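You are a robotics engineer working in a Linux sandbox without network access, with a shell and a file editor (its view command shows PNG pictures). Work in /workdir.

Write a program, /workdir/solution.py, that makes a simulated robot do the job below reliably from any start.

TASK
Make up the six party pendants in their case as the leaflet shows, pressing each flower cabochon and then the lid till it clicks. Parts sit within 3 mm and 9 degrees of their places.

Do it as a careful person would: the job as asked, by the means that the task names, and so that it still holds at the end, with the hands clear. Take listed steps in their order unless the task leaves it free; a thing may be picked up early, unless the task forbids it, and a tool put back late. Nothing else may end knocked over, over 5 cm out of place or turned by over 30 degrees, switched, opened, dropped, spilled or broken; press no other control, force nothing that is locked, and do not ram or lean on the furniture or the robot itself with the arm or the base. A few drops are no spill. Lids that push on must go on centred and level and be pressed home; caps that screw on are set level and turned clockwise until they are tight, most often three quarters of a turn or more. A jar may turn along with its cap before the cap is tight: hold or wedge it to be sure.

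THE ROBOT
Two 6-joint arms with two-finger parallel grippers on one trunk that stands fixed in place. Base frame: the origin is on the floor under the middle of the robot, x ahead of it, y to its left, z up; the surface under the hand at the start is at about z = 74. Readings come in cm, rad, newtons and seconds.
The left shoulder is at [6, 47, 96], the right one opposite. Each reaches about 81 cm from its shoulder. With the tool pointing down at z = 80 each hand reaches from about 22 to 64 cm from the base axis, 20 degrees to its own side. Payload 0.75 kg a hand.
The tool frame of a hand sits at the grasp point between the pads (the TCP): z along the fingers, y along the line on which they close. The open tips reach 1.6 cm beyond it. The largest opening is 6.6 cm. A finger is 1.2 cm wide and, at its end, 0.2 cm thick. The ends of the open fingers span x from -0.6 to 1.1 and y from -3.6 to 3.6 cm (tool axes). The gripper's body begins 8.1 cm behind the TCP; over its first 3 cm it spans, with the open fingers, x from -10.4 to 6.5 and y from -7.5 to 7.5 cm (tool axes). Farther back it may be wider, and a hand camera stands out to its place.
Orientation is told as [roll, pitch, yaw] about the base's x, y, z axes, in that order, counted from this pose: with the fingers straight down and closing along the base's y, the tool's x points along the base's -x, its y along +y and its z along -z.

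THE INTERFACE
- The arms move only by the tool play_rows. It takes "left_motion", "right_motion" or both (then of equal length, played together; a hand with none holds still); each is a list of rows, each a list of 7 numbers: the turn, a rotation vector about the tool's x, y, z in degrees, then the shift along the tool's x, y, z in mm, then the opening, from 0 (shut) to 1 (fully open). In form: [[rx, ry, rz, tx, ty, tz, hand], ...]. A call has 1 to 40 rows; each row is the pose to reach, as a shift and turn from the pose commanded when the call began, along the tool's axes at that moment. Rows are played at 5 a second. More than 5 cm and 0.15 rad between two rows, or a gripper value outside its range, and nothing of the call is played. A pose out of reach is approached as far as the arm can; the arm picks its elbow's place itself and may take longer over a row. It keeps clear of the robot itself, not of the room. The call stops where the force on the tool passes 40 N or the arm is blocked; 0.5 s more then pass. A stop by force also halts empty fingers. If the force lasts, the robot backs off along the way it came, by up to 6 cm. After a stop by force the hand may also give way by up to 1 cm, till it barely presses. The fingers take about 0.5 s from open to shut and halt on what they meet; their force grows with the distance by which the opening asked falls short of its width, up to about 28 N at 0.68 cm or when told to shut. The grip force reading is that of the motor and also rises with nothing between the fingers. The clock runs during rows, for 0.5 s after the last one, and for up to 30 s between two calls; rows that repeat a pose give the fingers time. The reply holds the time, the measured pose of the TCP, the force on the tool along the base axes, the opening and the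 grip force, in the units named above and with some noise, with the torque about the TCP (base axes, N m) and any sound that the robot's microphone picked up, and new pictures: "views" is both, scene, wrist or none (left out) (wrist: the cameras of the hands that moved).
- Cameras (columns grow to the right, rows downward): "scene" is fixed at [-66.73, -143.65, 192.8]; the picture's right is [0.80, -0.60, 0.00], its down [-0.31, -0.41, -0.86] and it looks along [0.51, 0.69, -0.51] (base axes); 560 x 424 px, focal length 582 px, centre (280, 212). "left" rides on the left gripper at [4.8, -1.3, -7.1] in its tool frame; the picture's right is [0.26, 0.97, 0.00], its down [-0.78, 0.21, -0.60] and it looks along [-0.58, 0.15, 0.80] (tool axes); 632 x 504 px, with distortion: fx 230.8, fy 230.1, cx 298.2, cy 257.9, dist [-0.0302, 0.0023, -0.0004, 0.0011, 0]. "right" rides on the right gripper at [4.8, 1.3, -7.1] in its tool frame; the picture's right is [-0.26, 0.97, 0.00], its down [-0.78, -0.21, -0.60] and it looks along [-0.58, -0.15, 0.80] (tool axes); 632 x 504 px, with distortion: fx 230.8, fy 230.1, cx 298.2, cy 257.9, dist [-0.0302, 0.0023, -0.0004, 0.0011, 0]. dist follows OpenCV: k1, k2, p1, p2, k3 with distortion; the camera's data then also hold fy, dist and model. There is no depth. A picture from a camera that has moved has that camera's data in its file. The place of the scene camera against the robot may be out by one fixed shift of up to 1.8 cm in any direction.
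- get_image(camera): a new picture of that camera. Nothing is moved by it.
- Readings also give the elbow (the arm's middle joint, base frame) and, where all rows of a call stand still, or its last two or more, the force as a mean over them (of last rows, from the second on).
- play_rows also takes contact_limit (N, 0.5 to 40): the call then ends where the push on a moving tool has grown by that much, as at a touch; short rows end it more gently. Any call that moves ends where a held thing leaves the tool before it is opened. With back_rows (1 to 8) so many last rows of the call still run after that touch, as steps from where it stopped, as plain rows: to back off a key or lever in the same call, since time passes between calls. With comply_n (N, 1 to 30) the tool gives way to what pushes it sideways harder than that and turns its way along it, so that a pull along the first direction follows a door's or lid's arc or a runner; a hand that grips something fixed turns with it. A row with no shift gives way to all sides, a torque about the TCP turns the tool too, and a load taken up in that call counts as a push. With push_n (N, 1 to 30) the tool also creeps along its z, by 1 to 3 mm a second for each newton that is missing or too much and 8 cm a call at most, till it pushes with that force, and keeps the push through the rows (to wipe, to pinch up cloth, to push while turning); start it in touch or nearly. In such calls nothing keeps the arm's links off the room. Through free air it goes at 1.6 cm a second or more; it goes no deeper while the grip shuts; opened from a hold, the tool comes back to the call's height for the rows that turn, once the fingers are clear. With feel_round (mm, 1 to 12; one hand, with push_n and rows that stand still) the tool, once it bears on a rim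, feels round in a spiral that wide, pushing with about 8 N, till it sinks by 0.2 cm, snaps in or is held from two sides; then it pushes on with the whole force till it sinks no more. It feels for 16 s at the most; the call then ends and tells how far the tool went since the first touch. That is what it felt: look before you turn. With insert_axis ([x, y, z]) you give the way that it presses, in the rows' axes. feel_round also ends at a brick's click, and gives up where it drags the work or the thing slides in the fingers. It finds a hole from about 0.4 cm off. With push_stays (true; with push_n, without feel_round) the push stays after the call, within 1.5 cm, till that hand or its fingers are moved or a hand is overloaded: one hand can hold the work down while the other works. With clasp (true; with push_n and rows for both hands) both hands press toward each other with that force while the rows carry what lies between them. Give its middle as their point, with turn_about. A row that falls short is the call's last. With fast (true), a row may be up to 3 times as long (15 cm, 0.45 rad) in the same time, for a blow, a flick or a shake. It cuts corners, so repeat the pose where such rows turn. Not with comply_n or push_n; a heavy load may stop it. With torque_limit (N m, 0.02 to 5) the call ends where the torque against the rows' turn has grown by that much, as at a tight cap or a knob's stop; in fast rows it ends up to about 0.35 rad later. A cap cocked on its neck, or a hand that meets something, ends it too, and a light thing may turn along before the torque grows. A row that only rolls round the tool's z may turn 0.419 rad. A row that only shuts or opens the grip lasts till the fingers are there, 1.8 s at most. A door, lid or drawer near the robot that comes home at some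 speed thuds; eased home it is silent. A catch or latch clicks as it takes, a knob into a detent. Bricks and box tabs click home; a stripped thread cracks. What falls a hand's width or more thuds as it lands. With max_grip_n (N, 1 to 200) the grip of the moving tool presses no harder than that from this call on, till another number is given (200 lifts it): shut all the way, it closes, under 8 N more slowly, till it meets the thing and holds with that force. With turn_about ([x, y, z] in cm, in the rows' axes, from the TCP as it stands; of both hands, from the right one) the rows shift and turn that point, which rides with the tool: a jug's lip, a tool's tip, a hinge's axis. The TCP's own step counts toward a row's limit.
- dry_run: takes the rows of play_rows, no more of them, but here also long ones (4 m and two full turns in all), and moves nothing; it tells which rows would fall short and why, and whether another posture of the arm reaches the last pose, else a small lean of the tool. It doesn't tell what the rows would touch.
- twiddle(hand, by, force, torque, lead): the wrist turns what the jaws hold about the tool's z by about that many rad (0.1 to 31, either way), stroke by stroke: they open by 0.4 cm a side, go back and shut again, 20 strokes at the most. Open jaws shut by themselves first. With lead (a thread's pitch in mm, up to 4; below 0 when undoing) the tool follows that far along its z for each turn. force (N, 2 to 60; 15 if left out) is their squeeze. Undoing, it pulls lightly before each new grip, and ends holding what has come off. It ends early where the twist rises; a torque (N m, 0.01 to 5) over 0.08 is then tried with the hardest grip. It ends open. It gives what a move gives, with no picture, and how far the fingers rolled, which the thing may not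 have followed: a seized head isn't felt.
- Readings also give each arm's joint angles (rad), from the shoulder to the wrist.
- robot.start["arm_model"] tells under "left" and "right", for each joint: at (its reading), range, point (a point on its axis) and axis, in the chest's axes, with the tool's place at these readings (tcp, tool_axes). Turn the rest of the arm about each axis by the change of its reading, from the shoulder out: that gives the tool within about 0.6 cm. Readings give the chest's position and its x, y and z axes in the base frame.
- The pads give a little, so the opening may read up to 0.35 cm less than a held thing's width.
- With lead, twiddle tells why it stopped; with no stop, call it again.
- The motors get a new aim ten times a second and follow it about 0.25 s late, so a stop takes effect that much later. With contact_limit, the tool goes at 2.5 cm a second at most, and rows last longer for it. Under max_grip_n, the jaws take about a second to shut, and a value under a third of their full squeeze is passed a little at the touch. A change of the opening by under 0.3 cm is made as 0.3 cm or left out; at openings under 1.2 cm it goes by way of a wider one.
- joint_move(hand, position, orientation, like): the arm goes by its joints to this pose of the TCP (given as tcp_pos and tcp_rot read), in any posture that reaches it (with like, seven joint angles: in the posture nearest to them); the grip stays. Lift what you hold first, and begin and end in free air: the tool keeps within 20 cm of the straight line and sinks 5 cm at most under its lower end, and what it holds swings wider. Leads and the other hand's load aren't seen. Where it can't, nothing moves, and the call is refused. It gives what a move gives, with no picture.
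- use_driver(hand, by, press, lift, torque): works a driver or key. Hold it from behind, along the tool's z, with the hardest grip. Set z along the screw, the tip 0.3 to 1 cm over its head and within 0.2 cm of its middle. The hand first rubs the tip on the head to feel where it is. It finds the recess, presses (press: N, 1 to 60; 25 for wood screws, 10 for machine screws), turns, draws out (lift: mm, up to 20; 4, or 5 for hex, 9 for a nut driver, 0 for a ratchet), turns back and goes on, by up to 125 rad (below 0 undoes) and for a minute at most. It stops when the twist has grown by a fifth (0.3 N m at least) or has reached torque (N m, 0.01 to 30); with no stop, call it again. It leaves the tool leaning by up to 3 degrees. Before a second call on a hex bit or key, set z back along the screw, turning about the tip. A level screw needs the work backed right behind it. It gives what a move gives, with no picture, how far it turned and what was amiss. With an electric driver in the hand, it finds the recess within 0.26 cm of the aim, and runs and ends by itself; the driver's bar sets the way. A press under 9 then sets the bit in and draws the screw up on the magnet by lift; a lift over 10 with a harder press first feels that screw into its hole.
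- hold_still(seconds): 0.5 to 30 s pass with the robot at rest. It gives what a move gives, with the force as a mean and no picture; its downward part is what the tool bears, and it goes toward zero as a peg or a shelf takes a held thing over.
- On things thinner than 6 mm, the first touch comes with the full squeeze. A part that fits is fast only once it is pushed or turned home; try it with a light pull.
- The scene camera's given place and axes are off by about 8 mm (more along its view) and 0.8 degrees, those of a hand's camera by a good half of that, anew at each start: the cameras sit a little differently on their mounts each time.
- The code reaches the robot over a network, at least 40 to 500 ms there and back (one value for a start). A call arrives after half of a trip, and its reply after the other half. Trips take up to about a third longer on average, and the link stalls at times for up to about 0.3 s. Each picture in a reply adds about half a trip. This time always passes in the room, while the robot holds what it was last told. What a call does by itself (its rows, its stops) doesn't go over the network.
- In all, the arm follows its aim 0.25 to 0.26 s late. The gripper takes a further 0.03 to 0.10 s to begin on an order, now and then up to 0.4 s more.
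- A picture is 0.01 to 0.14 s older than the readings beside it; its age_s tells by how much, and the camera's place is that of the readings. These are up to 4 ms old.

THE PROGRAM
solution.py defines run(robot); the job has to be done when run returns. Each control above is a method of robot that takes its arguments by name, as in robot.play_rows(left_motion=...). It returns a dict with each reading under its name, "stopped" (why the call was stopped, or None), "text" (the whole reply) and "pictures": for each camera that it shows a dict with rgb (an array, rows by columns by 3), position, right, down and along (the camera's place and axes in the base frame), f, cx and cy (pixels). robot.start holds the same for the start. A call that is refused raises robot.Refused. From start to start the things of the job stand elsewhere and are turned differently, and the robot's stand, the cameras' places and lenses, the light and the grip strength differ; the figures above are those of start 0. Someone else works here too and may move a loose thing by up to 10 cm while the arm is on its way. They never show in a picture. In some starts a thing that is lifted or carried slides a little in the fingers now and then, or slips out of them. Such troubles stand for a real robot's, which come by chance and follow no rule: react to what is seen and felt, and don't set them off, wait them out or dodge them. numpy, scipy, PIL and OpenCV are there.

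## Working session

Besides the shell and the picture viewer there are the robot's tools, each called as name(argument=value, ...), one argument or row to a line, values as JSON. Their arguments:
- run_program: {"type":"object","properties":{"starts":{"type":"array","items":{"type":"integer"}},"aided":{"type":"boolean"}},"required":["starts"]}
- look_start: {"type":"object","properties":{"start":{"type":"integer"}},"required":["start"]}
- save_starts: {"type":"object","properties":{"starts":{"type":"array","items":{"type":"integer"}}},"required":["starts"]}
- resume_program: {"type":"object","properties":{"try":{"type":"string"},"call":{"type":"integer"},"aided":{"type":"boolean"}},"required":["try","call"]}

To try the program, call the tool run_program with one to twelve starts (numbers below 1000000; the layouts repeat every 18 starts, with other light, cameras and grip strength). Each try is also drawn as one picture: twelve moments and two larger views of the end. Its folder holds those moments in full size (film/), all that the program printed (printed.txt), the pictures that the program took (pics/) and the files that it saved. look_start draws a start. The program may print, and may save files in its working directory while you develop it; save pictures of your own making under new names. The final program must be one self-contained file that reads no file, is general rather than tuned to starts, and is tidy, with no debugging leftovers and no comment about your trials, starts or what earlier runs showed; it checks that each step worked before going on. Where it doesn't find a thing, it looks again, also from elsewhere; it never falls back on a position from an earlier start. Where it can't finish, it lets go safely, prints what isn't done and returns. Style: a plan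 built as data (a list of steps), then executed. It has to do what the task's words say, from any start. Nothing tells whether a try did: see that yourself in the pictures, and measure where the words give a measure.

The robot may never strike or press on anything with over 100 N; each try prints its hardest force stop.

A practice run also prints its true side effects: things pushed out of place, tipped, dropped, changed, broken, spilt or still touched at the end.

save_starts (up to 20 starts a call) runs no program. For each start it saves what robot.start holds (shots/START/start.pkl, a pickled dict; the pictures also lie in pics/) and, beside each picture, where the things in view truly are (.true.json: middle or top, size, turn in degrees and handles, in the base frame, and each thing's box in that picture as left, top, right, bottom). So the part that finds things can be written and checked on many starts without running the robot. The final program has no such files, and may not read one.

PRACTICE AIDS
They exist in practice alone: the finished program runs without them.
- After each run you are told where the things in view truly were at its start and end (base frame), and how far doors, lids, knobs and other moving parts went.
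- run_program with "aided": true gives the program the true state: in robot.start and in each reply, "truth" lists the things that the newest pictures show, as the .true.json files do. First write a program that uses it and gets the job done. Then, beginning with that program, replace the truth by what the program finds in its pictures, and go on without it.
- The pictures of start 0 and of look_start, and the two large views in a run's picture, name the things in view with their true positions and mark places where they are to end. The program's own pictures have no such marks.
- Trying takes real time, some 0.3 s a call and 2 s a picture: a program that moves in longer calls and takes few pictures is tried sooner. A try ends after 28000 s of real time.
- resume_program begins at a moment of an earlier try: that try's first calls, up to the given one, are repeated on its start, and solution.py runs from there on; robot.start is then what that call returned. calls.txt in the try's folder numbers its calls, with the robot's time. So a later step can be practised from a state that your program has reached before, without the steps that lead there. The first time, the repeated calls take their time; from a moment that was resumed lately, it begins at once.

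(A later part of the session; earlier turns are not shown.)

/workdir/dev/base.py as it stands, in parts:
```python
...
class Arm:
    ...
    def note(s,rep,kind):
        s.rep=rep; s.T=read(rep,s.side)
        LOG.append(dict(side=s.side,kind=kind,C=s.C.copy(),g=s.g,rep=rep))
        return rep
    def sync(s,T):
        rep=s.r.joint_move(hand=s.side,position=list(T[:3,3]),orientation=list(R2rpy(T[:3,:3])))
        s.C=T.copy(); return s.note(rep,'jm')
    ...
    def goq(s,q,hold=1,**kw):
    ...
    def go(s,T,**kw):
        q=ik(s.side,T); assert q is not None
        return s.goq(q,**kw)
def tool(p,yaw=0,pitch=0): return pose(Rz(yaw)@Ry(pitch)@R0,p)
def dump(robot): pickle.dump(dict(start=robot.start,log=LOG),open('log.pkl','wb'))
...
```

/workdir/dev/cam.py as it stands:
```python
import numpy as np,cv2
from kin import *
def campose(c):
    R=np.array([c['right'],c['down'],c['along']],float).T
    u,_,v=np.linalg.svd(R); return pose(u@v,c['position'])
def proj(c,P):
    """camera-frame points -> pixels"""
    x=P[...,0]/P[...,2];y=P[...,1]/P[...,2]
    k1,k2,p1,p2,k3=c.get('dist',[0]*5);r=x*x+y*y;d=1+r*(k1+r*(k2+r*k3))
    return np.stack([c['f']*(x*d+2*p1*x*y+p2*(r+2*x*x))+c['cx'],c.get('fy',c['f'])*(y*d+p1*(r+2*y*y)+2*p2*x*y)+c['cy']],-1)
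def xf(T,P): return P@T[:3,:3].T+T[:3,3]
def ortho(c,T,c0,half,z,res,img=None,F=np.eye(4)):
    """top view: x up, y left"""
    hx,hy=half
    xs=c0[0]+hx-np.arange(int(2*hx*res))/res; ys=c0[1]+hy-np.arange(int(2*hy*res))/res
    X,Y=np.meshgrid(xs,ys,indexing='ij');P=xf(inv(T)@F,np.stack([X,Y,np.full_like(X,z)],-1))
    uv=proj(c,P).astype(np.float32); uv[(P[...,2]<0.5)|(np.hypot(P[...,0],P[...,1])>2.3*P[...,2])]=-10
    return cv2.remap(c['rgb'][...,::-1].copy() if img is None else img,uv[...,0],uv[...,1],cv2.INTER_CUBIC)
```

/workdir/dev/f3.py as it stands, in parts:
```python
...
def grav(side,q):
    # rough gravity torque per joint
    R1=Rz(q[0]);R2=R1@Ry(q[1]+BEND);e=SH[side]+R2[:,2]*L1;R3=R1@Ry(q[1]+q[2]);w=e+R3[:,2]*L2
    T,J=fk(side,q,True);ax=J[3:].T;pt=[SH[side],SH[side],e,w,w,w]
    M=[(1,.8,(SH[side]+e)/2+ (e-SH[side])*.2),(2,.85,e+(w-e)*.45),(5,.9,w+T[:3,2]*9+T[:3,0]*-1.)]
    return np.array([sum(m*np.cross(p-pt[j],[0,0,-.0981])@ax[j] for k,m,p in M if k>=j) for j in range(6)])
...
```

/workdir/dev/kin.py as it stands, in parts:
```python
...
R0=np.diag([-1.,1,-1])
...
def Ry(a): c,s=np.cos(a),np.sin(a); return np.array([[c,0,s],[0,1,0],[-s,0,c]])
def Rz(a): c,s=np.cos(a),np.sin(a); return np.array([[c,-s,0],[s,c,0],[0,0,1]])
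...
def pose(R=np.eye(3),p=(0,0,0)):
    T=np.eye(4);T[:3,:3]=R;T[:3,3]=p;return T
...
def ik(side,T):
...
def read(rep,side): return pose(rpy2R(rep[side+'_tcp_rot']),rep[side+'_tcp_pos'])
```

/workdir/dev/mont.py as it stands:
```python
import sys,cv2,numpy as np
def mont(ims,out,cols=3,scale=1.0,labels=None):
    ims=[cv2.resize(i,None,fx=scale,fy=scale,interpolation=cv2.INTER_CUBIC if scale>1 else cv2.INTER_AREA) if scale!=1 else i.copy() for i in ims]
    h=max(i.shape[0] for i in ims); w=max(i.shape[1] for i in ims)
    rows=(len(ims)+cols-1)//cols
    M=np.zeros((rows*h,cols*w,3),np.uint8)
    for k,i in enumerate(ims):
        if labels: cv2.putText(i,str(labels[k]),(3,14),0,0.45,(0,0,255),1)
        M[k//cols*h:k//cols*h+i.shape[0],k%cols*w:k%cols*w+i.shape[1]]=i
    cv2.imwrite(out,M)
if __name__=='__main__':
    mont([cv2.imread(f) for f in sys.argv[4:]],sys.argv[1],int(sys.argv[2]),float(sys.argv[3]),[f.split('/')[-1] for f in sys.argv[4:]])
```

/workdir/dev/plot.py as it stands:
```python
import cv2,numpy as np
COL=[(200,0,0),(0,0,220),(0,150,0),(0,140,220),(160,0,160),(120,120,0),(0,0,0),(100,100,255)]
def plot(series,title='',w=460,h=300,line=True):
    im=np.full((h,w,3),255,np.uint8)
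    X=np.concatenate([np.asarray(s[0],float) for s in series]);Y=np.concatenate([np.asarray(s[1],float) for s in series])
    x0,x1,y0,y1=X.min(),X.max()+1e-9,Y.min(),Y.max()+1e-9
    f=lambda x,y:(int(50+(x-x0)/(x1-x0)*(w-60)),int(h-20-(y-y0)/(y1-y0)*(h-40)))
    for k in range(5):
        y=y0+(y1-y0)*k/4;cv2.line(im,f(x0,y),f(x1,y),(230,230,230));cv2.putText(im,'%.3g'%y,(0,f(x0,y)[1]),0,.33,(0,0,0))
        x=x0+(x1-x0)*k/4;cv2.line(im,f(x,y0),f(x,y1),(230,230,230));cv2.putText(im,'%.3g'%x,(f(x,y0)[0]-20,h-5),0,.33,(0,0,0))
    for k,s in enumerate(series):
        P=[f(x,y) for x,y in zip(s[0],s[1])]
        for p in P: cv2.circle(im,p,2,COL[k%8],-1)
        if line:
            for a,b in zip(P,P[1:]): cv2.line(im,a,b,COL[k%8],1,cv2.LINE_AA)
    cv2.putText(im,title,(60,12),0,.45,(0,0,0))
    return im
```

View /workdir/pics/a.png

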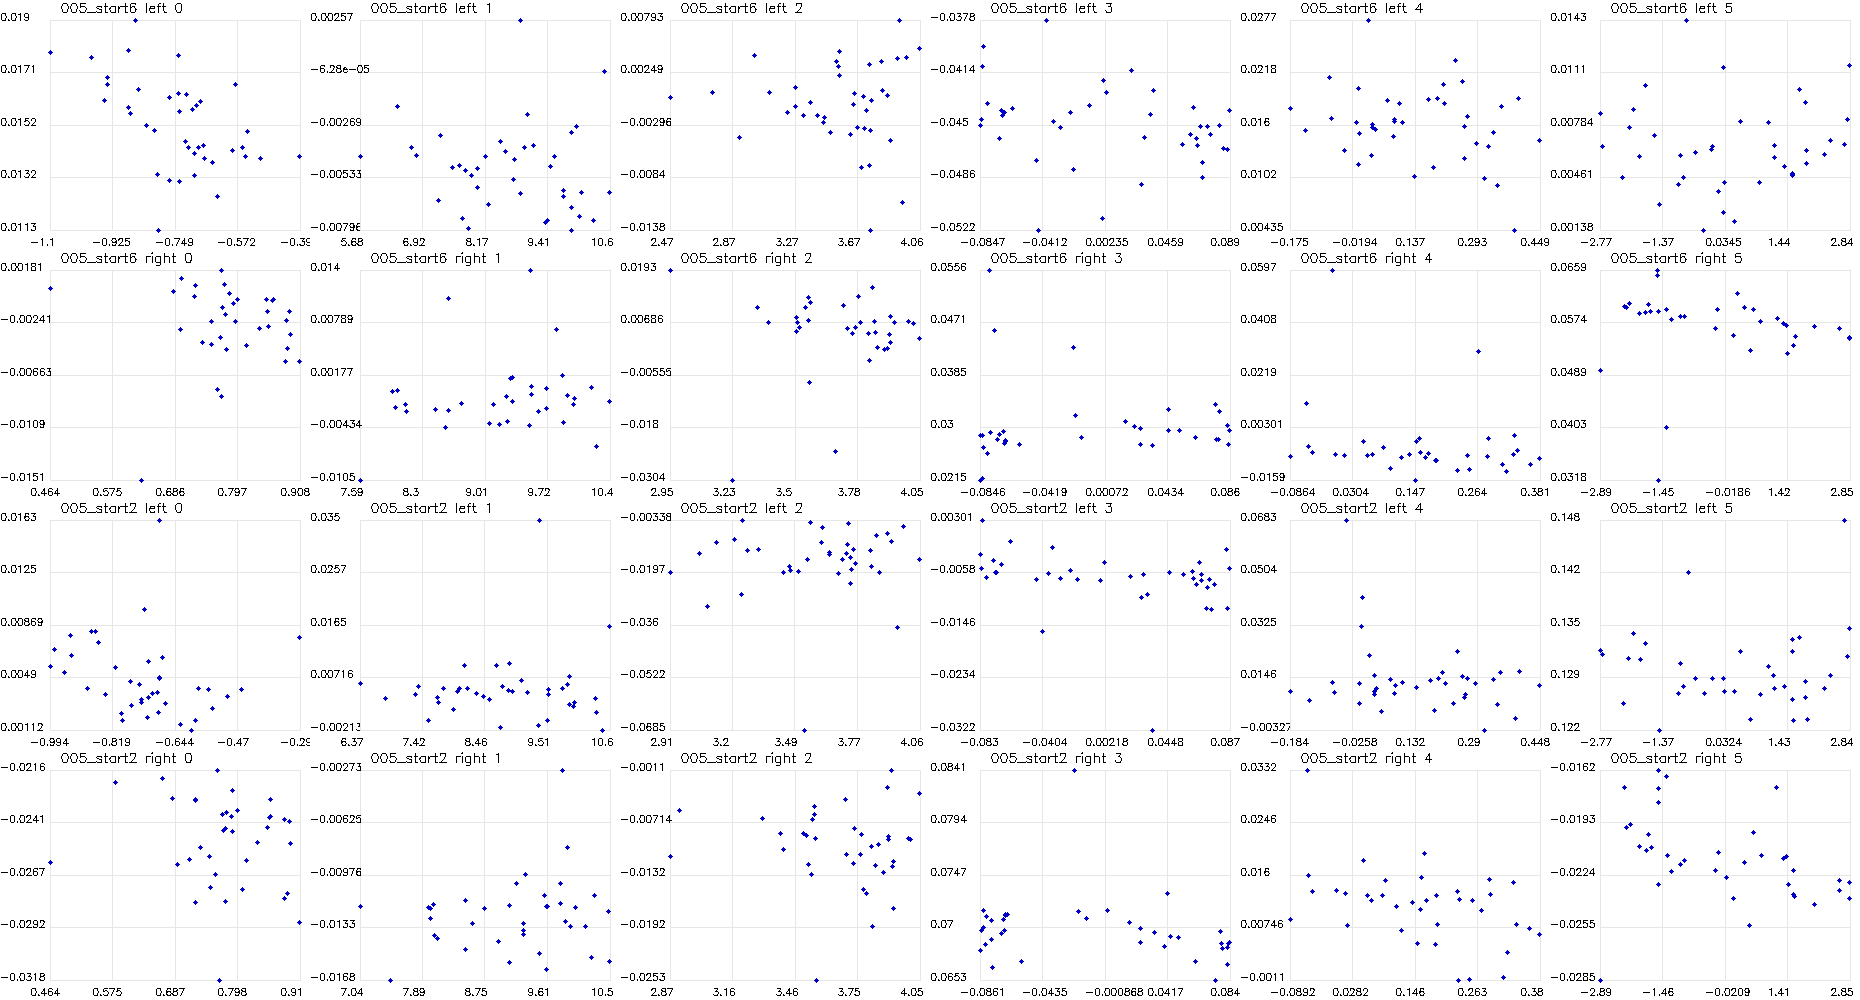

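```bash
cd /workdir; cat > dev/f5.py <<'EOF'
import pickle,sys
sys.path.insert(0,'dev')
from geo import *
from scipy.optimize import least_squares
exec(open('dev/f3.py').read().split("views=pickle.load(open('dev/views.pkl','rb'))")[1].split('data={}')[0])
np.set_printoptions(precision=3,suppress=True,linewidth=190)
views=pickle.load(open('dev/views.pkl','rb'));G=pickle.load(open('dev/G.pkl','rb'))
data=pickle.load(open('dev/calib_data.pkl','rb'))
out={}
for (run,side),(_,_,X) in data.items():
    V=[v for v in views if v['run']==run and v['side']==side and v['inl']>.75*v['tot'] and v['inl']>150]
    Q=np.array([ik(side,campose(v['c'])@inv(X)) for v in V]);Gr=np.array([grav(side,q) for q in Q])
    Gr-=Gr.mean(0)
    # noise: vision + 0.2mm/1mrad
    Ls=[np.linalg.cholesky(np.linalg.inv(np.linalg.inv(v['H'])*.7**2+np.diag([.015]*3+[.001]*3)**2)).T for v in V]
    def cam(x,q,g,mode):
        dq=x[:6].copy()
        if 'g' in mode: dq+=x[12:18]*g
        if 'q' in mode: dq+=x[24:30]*(q-Q.mean(0))
        C=fk(side,q+dq)@pose(ex(x[9:12]),x[6:9])@X
        if 'b' in mode: C=pose(p=SH[side])@pose(ex(x[21:24]*('r' in mode)),x[18:21])@pose(p=-SH[side])@C
        C[:3,3]-=[47,4,75.1]
        if 's' in mode: C[:3,3]*=1+x[30]
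        return C
    def res(x,mode):
        D=[v['T']@cam(x,q,g,mode) for v,q,g in zip(V,Q,Gr)]
        return np.array([np.r_[d[:3,3],rv(d)] for d in D]),D
    for mode in ['','b','bs','brs','bgs','bqs']:
        f=lambda x:np.r_[np.einsum('nij,nj->ni',Ls,res(x,mode)[0]).ravel(),x/np.r_[[.05]*6,[.6]*3,[.01]*3,[.01]*6,[.5]*3,[.01]*3,[.01]*6,.01]]
        s=least_squares(f,np.zeros(31),loss='soft_l1',x_scale='jac');r,D=res(s.x,mode)
        e=np.array([xf(d,np.array([0,-2,10.]))-[0,-2,10] for d in D])
        print(run,side,len(V),mode,'%.0f'%s.cost,np.median(abs(e),0)*1.48,np.median(abs(r[:,3:]),0)*1.48,'' if mode!='bs' else (s.x[:12],s.x[18:21],s.x[30:]),s.x[12:18] if 'g' in mode else '',s.x[24:30] if 'q' in mode else '')
        if mode=='bgs': out[run,side]=(s.x,X,Gr)
EOF
time python3 dev/f5.py
```

```text
005_start6 left 45  336 [0.074 0.083 0.035] [0.003 0.001 0.002]   
005_start6 left 45 b 216 [0.032 0.06  0.041] [0.002 0.001 0.001]   
005_start6 left 45 bs 197 [0.026 0.043 0.047] [0.002 0.001 0.001] (array([ 0.014,  0.   ,  0.005, -0.044,  0.014,  0.005,  0.139, -0.196, -0.911, -0.   , -0.016,  0.   ]), array([0.476, 0.204, 0.172]), array([-0.003]))  
005_start6 left 45 brs 152 [0.021 0.023 0.026] [0.002 0.002 0.001]   
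005_start6 left 45 bgs 185 [0.024 0.042 0.045] [0.002 0.001 0.001]  [ 0.     0.001 -0.002 -0.004 -0.003 -0.008] 
005_start6 left 45 bqs 185 [0.021 0.046 0.041] [0.002 0.002 0.001]   [ 0.001  0.005  0.005  0.     0.004 -0.   ]
005_start6 right 39  245 [0.038 0.057 0.031] [0.002 0.002 0.002]   
005_start6 right 39 b 241 [0.036 0.055 0.032] [0.002 0.002 0.001]   
005_start6 right 39 bs 239 [0.035 0.047 0.028] [0.002 0.001 0.001] (array([-0.007, -0.002,  0.013,  0.015, -0.017,  0.055, -0.558, -0.012,  0.204, -0.003, -0.006,  0.001]), array([-0.049, -0.056,  0.144]), array([-0.002]))  
005_start6 right 39 brs 183 [0.021 0.023 0.032] [0.002 0.002 0.001]   
005_start6 right 39 bgs 236 [0.032 0.053 0.026] [0.002 0.002 0.001]  [-0.    -0.     0.001  0.002 -0.006  0.   ] 
005_start6 right 39 bqs 232 [0.036 0.042 0.038] [0.002 0.001 0.001]   [-0.005 -0.001  0.002  0.001  0.004  0.   ]
005_start2 left 42  263 [0.029 0.045 0.042] [0.002 0.002 0.001]   
005_start2 left 42 b 260 [0.029 0.037 0.048] [0.002 0.002 0.001]   
005_start2 left 42 bs 250 [0.026 0.027 0.048] [0.002 0.001 0.001] (array([ 0.003,  0.004, -0.004, -0.009,  0.004,  0.127,  0.515, -0.314, -0.524, -0.003, -0.001,  0.002]), array([ 0.021,  0.06 , -0.013]), array([-0.002]))  
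005_start2 left 42 brs 234 [0.025 0.022 0.032] [0.002 0.002 0.001]   
005_start2 left 42 bgs 240 [0.024 0.032 0.039] [0.002 0.001 0.001]  [ 0.     0.    -0.002 -0.003 -0.004 -0.009] 
005_start2 left 42 bqs 241 [0.023 0.027 0.042] [0.002 0.001 0.001]   [-0.001  0.003  0.004 -0.     0.003 -0.   ]
005_start2 right 45  379 [0.075 0.031 0.074] [0.003 0.003 0.001]   
005_start2 right 45 b 214 [0.019 0.026 0.034] [0.003 0.003 0.001]   
005_start2 right 45 bs 212 [0.025 0.022 0.029] [0.003 0.003 0.001] (array([-0.021,  0.002, -0.012,  0.075,  0.01 , -0.018, -0.152, -0.21 , -0.128,  0.   , -0.006, -0.001]), array([-0.084, -0.382, -0.143]), array([0.001]))  
005_start2 right 45 brs 190 [0.017 0.028 0.028] [0.003 0.002 0.001]   
005_start2 right 45 bgs 183 [0.022 0.027 0.018] [0.002 0.002 0.001]  [-0.     0.001 -0.003 -0.008 -0.008 -0.004] 
005_start2 right 45 bqs 174 [0.023 0.031 0.021] [0.003 0.002 0.001]   [-0.002  0.008  0.008 -0.001  0.006  0.   ]
real	0m59.387s
user	0m59.377s
sys	0m0.125s
```

```bash
cd /workdir
cat > dev/v3.py <<'EOF'
import pickle,sys
sys.path.insert(0,'dev')
from cam import *
from mont import mont
ims=[]
for run,side in (('005_start6','left'),('005_start2','right')):
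  log=pickle.load(open(f'runs/{run}/log.pkl','rb'))['log']
  E=[e for e in log if e['kind']=='finger' and e['side']==side]
  print([(e['g'],e['rep'][side+'_gripper_width']) for e in E])
  for e in E[::2]: ims.append(cv2.LUT(e['rep']['pictures'][side]['rgb'][...,::-1].copy(),(255*(np.arange(256)/255)**0.45).astype(np.uint8)))
mont(ims,'pics/a.png',3,1)
EOF
python3 dev/v3.py
```

```text
[(1, 6.61), (0.75, 4.99), (0.5, 3.31), (0.25, 1.71), (0, 0.0)]
[(1, 6.6), (0.75, 5.0), (0.5, 3.3), (0.25, 1.7), (0, 0.0)]
```

View /workdir/pics/a.png

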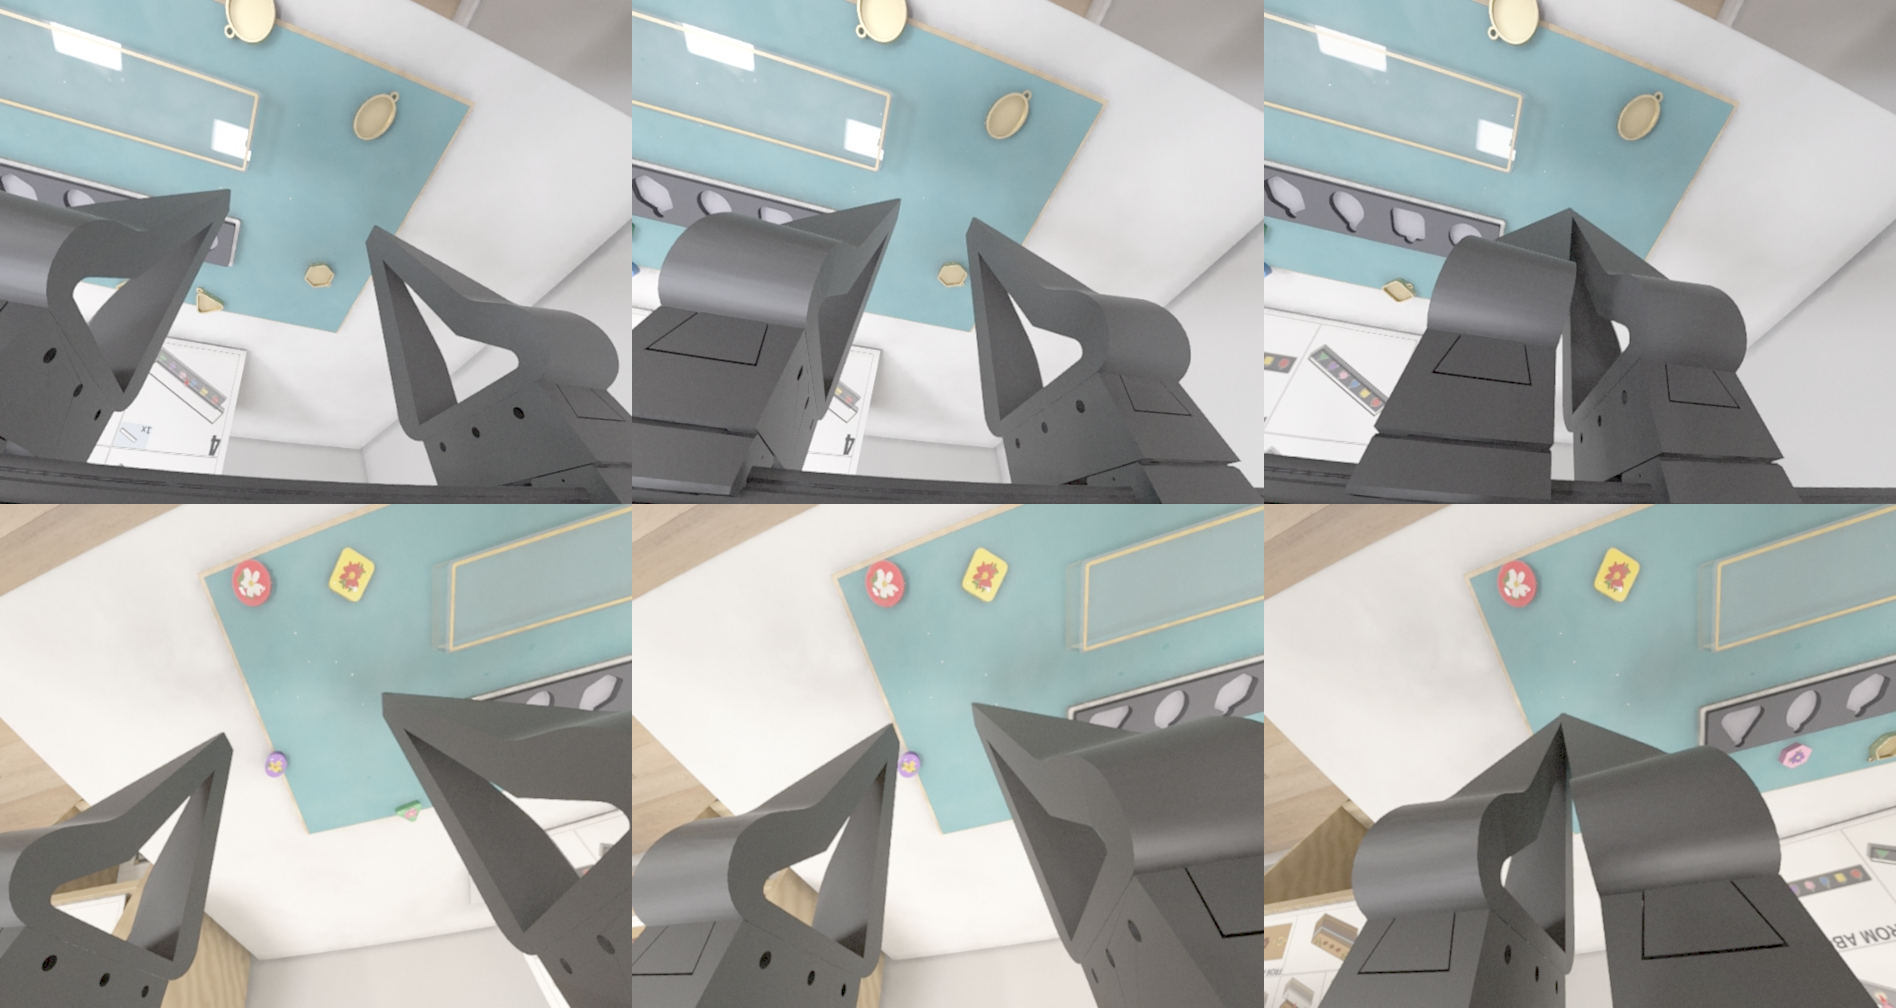

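```bash
cd /workdir; cat > solution.py <<'EOF'
import sys
sys.path.insert(0,'/workdir/dev')
from base import *
def run(robot):
    L=Arm(robot,'left');R=Arm(robot,'right')
    R.sync(tool([30,-40,100]))
    T0=tool([50,14,84],-0.6,-0.1)
    L.sync(tool([50,14,90],-0.6,-0.1)); L.go(T0)
    for k in range(15): L.go(T0,hold=0,kind='still')
    for k in range(6): L.note(robot.hold_still(seconds=2),'hold')
    T=T0.copy()
    for name,d in (('down',[0,0,-.03]),('out',[.024,-.018,0]),('side',[.018,.024,0]),('in',[-.024,.018,0]),('back',[-.018,-.024,0])):
        for k in range(30):
            T=T.copy();T[:3,3]+=d;L.go(T,hold=0,kind=name)
    for rep in range(6):
        T=T.copy();T[2,3]+=4;L.go(T,kind='up')
        T=T.copy();T[2,3]-=2.5;L.go(T,kind='dn1')
        for k in range(5):
            T=T.copy();T[2,3]-=.3;L.go(T,kind='dn')
    L.go(tool([42,8,90],0,0))
    # look at the left hand with the right camera
    for yaw in (-np.pi/2+.01,-np.pi/4,0,np.pi/2):
        L.go(tool([42,8,90],yaw,0),g=.5)
        R.go(pose(Rz(np.pi/2-.3)@Ry(-.75)@R0,[41,-9,90]),views='both',kind='other',hold=2)
    dump(robot)
EOF
```

```text
(no output)
```

run_program(
  starts=[6],
  aided=true,
)

```text
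start 6: the program ran to its end; ended at 244 s after 225 calls; force stops 0; side effects: none; picture: runs/006_start6/film.png
truly, at the start (base frame, cm): round pendant setting middle [29.1, 19.4, 75.5], turned -133.0 degrees; square pendant setting middle [56.9, 10.4, 75.5], turned 41.0 degrees; teardrop pendant setting middle [29.0, -3.5, 75.5], turned 173.0 degrees; hexagon pendant setting middle [48.6, 31.7, 75.5], turned -35.0 degrees; oval pendant setting middle [31.8, 30.3, 75.5], turned 62.0 degrees; triangle pendant setting middle [56.2, 19.0, 75.5], turned 123.0 degrees; red flower cabochon middle [47.4, -20.1, 75.7], turned -80.0 degrees; yellow flower cabochon middle [41.4, -30.8, 75.3], turned 47.0 degrees; blue flower cabochon middle [58.1, -6.4, 75.7], turned 105.0 degrees; pink flower cabochon middle [27.8, -10.2, 75.2], turned -175.0 degrees; purple flower cabochon middle [46.4, -29.6, 75.7], turned 123.0 degrees; green flower cabochon middle [52.9, -4.9, 75.7], turned -90.0 degrees; clear pendant case lid middle [36.0, 4.0, 76.2], turned -90.0 degrees; teal project board middle [43.5, 4.0, 74.5], turned -90.0 degrees; long pendant case middle [47.0, 4.0, 75.8], turned -90.0 degrees
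truly, at the end (base frame, cm): round pendant setting middle [29.1, 19.4, 75.5], turned -133.0 degrees; square pendant setting middle [56.9, 10.4, 75.5], turned 41.0 degrees; teardrop pendant setting middle [29.0, -3.5, 75.5], turned 173.0 degrees; hexagon pendant setting middle [48.6, 31.7, 75.5], turned -35.0 degrees; oval pendant setting middle [31.8, 30.3, 75.5], turned 62.0 degrees; triangle pendant setting middle [56.2, 19.0, 75.5], turned 123.0 degrees; red flower cabochon middle [47.4, -20.1, 75.7], turned -80.0 degrees; yellow flower cabochon middle [41.4, -30.8, 75.3], turned 47.0 degrees; blue flower cabochon middle [58.1, -6.4, 75.7], turned 105.0 degrees; pink flower cabochon middle [27.8, -10.2, 75.2], turned -175.0 degrees; purple flower cabochon middle [46.4, -29.6, 75.7], turned 123.0 degrees; green flower cabochon middle [52.9, -4.9, 75.7], turned -90.0 degrees; clear pendant case lid middle [36.0, 4.0, 76.2], turned -90.0 degrees; long pendant case middle [47.0, 4.0, 75.8], turned -90.0 degrees; teal project board middle [43.5, 4.0, 74.5], turned -90.0 degrees; pendant set leaflet middle [76.9, 5.1, 87.3], turned -89.0 degrees
```

```bash
cd /workdir; cat > dev/k5.py <<'EOF'
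import pickle,sys
sys.path.insert(0,'dev')
from kin import *
from plot import plot
from mont import mont
import cv2
log=pickle.load(open(f'runs/006_start6/log.pkl','rb'))['log']
side='left'
E=[e for e in log if e['side']==side][2:215]
ims=[];n=np.arange(len(E))
C=np.array([ik(side,e['C']) for e in E]);Q=np.array([ik(side,read(e['rep'],side)) for e in E])
P=np.array([Rz(.64)@(read(e['rep'],side)-e['C'])[:3,3]*10 for e in E])
ims.append(plot([(n,P[:,k]) for k in range(2)],'radial(b) side(r) mm',900,330))
ims.append(plot([(n,P[:,2])],'z',900,330))
ims.append(plot([(n,(Q-C)[:,k]*1000) for k in (0,2)],'q0 q2',900,330))
ims.append(plot([(n,(Q-C)[:,k]*1000) for k in (1,)],'q1',900,330))
ims.append(plot([(n,(Q-C)[:,k]*1000) for k in (3,4)],'q3 q4',900,330))
ims.append(plot([(n,(Q-C)[:,k]*1000) for k in (5,)],'q5',900,330))
mont(ims,'pics/a.png',2)
E=[e for e in log if e['kind']=='other']
mont([cv2.LUT(e['rep']['pictures']['right']['rgb'][::-1,::-1,::-1].copy(),(255*(np.arange(256)/255)**0.6).astype(np.uint8)) for e in E],'pics/b.png',2,1.2)
print([(k,e['kind']) for k,e in enumerate([e for e in log if e['side']==side][2:215]) if k%30==21])
EOF
python3 dev/k5.py
```

```text
[(21, 'down'), (51, 'out'), (81, 'side'), (111, 'in'), (141, 'back'), (171, 'up'), (201, 'dn')]
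```

View /workdir/pics/a.png

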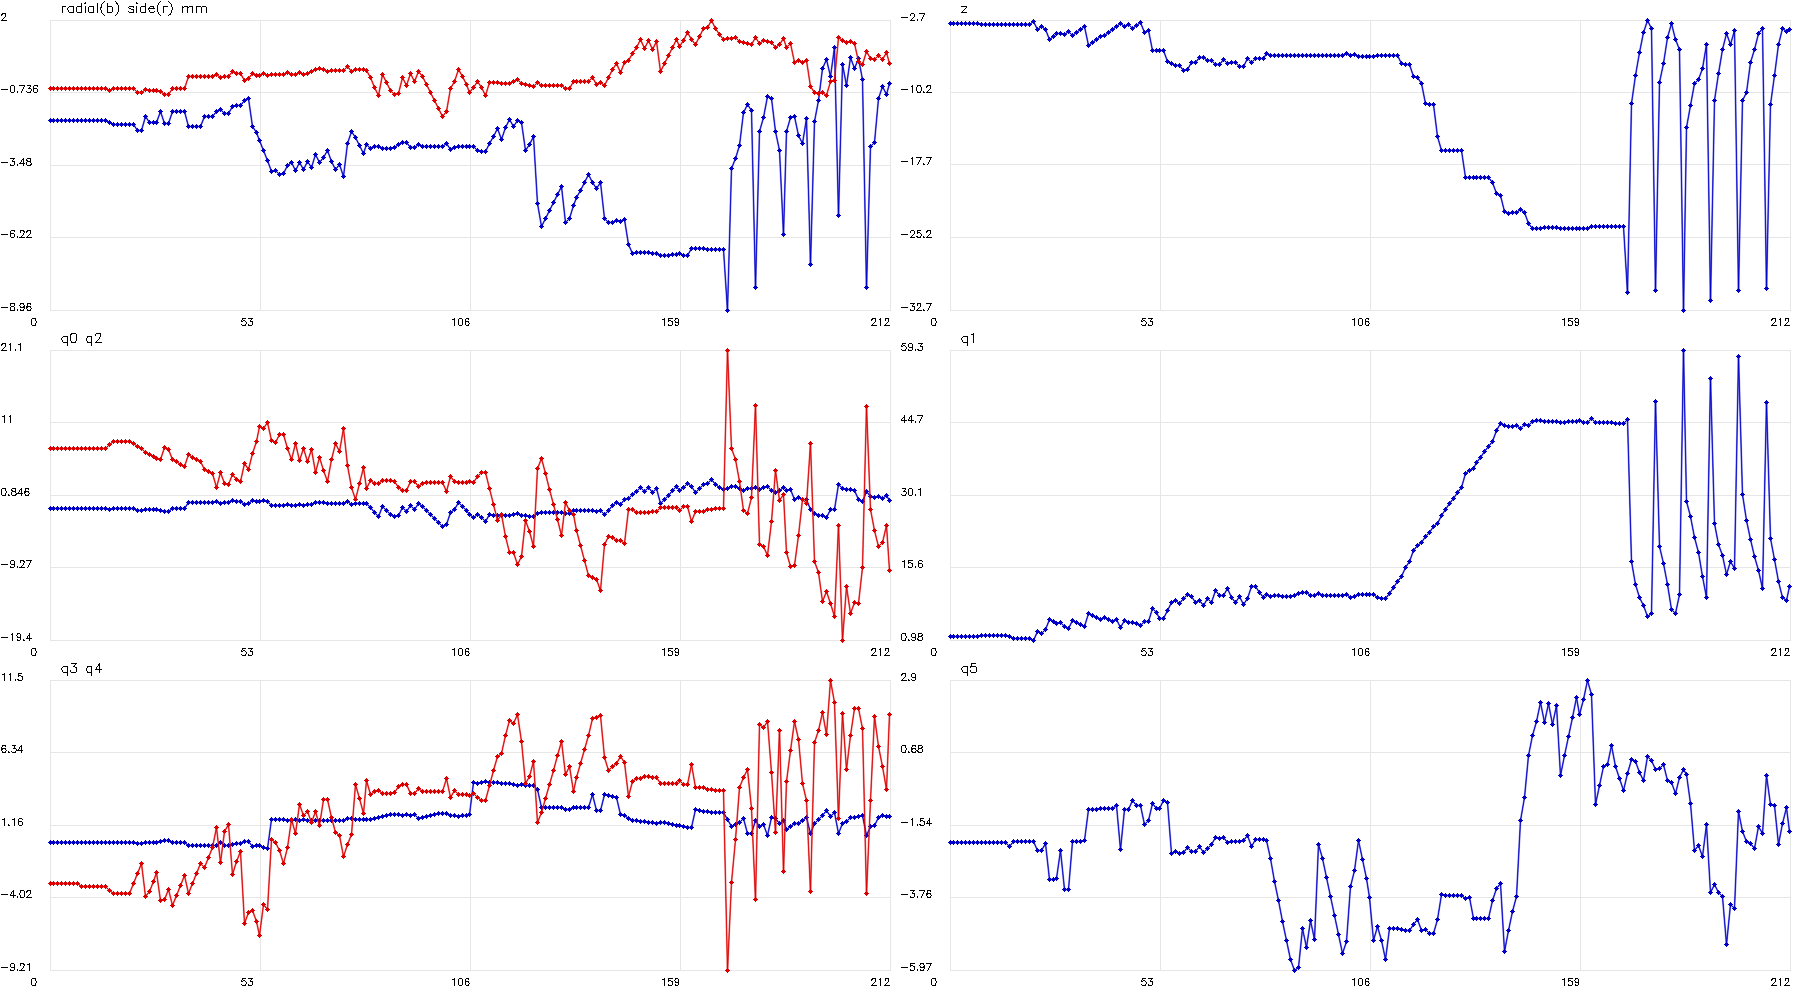

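View /workdir/pics/b.png

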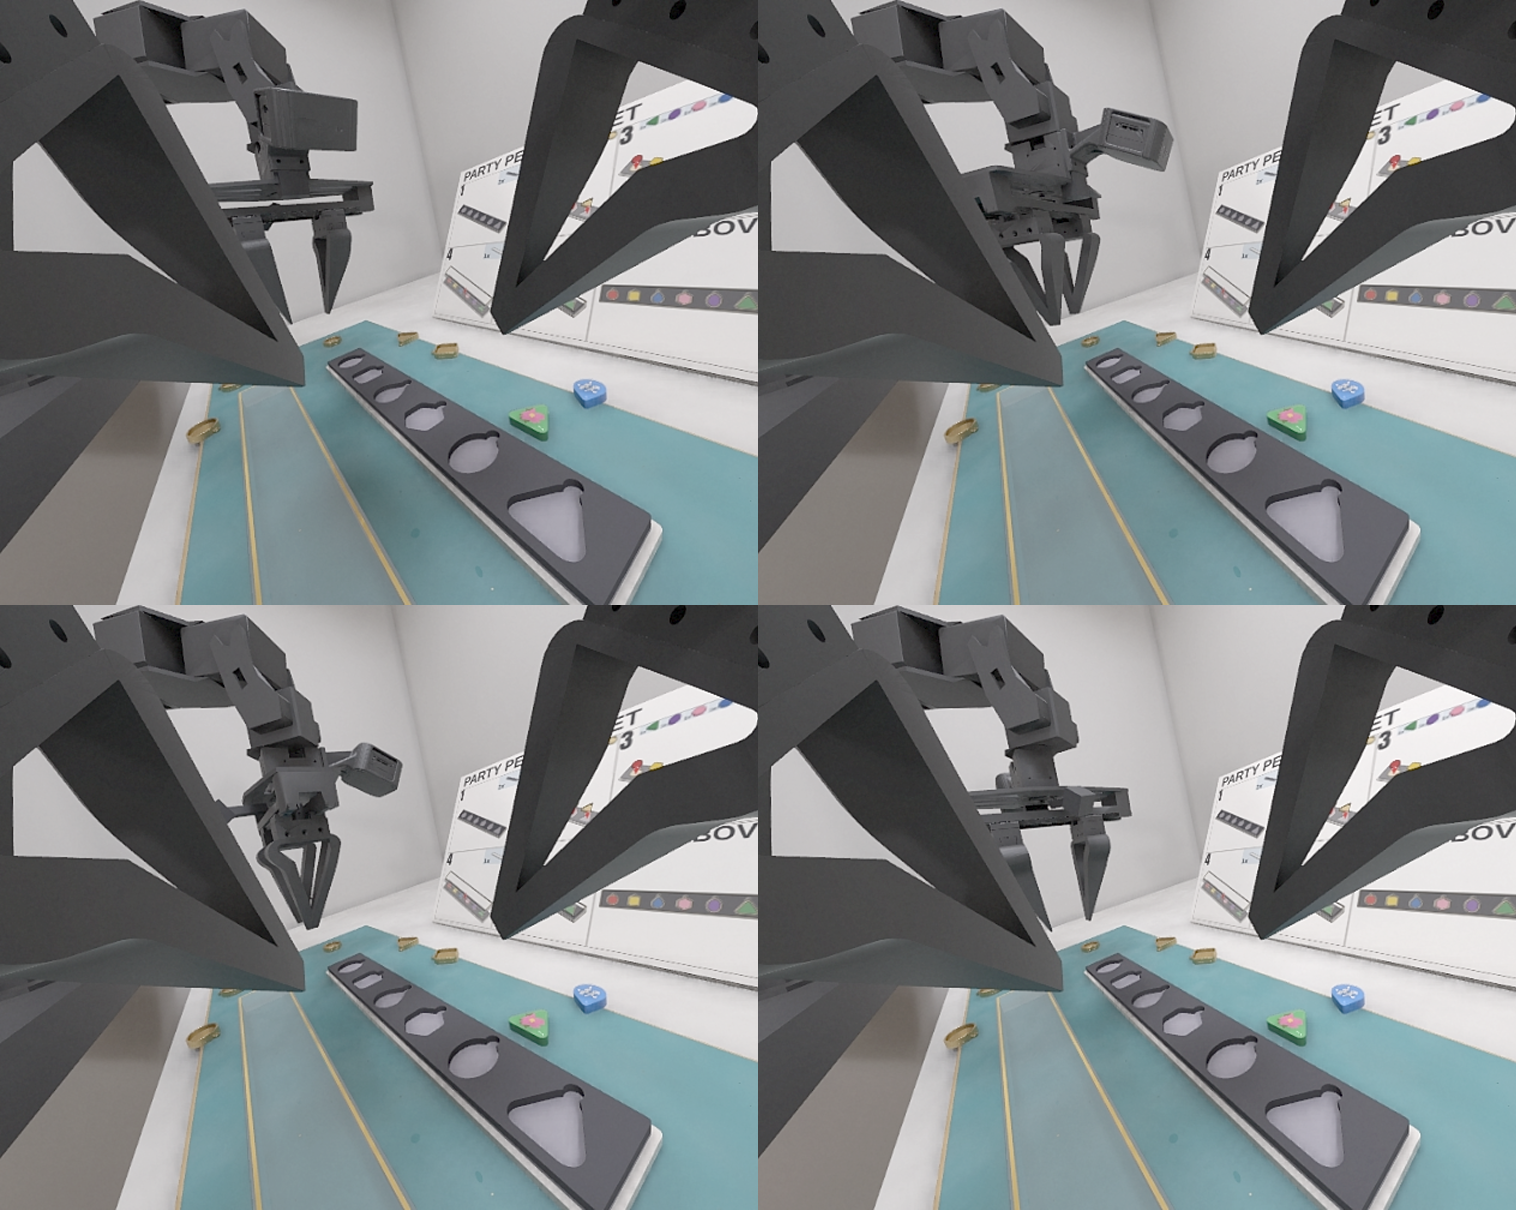

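```bash
cd /workdir; cat > solution.py <<'EOF'
import sys
sys.path.insert(0,'/workdir/dev')
from base import *
def run(robot):
    L=Arm(robot,'left');R=Arm(robot,'right')
    R.sync(tool([30,-40,100]))
    T0=tool([50,14,84],-0.6,-0.1)
    L.sync(tool([50,14,90],-0.6,-0.1)); L.go(T0)
    q=ik('left',T0)
    for j in range(6):
        st=[.001,.002,.0015,.0015,.0015,.0015][j]
        for sg,n in ((1,22),(-1,44 if j==1 else 30),(1,32 if j==1 else 16)):
            for k in range(n):
                q=q+np.eye(6)[j]*sg*st; L.goq(q,hold=0,kind='j%d'%j)
    dump(robot)
EOF
cat > dev/k6.py <<'EOF'
import pickle,sys
sys.path.insert(0,'dev')
from kin import *
from plot import plot
from mont import mont
log=pickle.load(open(sys.argv[1]+'/log.pkl','rb'))['log']
side='left';ims=[]
for j in range(6):
    E=[e for e in log if e['kind']=='j%d'%j];n=np.arange(len(E))
    C=np.array([ik(side,e['C']) for e in E]);Q=np.array([ik(side,read(e['rep'],side)) for e in E])
    ims.append(plot([(n,(C-C[0])[:,j]*1000),(n,(Q-C[0])[:,j]*1000)]+[(n,(Q-Q[0])[:,k]*1000) for k in range(6) if k!=j],'j%d'%j,620,460))
mont(ims,'pics/a.png',3)
EOF
```

```text
(no output)
```

run_program(
  starts=[6],
  aided=true,
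)

```text
start 6: the program ran to its end; ended at 415 s after 441 calls; force stops 0; side effects: none; picture: runs/007_start6/film.png
truly, at the start (base frame, cm): round pendant setting middle [29.1, 19.4, 75.5], turned -133.0 degrees; square pendant setting middle [56.9, 10.4, 75.5], turned 41.0 degrees; teardrop pendant setting middle [29.0, -3.5, 75.5], turned 173.0 degrees; hexagon pendant setting middle [48.6, 31.7, 75.5], turned -35.0 degrees; oval pendant setting middle [31.8, 30.3, 75.5], turned 62.0 degrees; triangle pendant setting middle [56.2, 19.0, 75.5], turned 123.0 degrees; red flower cabochon middle [47.4, -20.1, 75.7], turned -80.0 degrees; yellow flower cabochon middle [41.4, -30.8, 75.3], turned 47.0 degrees; blue flower cabochon middle [58.1, -6.4, 75.7], turned 105.0 degrees; pink flower cabochon middle [27.8, -10.2, 75.2], turned -175.0 degrees; purple flower cabochon middle [46.4, -29.6, 75.7], turned 123.0 degrees; green flower cabochon middle [52.9, -4.9, 75.7], turned -90.0 degrees; clear pendant case lid middle [36.0, 4.0, 76.2], turned -90.0 degrees; teal project board middle [43.5, 4.0, 74.5], turned -90.0 degrees; long pendant case middle [47.0, 4.0, 75.8], turned -90.0 degrees
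truly, at the end (base frame, cm): round pendant setting middle [29.1, 19.4, 75.5], turned -133.0 degrees; square pendant setting middle [56.9, 10.4, 75.5], turned 41.0 degrees; teardrop pendant setting middle [29.0, -3.5, 75.5], turned 173.0 degrees; hexagon pendant setting middle [48.6, 31.7, 75.5], turned -35.0 degrees; oval pendant setting middle [31.8, 30.3, 75.5], turned 62.0 degrees; triangle pendant setting middle [56.2, 19.0, 75.5], turned 123.0 degrees; red flower cabochon middle [47.4, -20.1, 75.7], turned -80.0 degrees; yellow flower cabochon middle [41.4, -30.8, 75.3], turned 47.0 degrees; blue flower cabochon middle [58.1, -6.4, 75.7], turned 105.0 degrees; pink flower cabochon middle [27.8, -10.2, 75.2], turned -175.0 degrees; purple flower cabochon middle [46.4, -29.6, 75.7], turned 123.0 degrees; green flower cabochon middle [52.9, -4.9, 75.7], turned -90.0 degrees; clear pendant case lid middle [36.0, 4.0, 76.2], turned -90.0 degrees; long pendant case middle [47.0, 4.0, 75.8], turned -90.0 degrees; teal project board middle [43.5, 4.0, 74.5], turned -90.0 degrees; pendant set leaflet middle [76.9, 5.1, 87.3], turned -89.0 degrees
```

```bash
cd /workdir; python3 dev/k6.py runs/007_start6
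```

```text
(no output)
```

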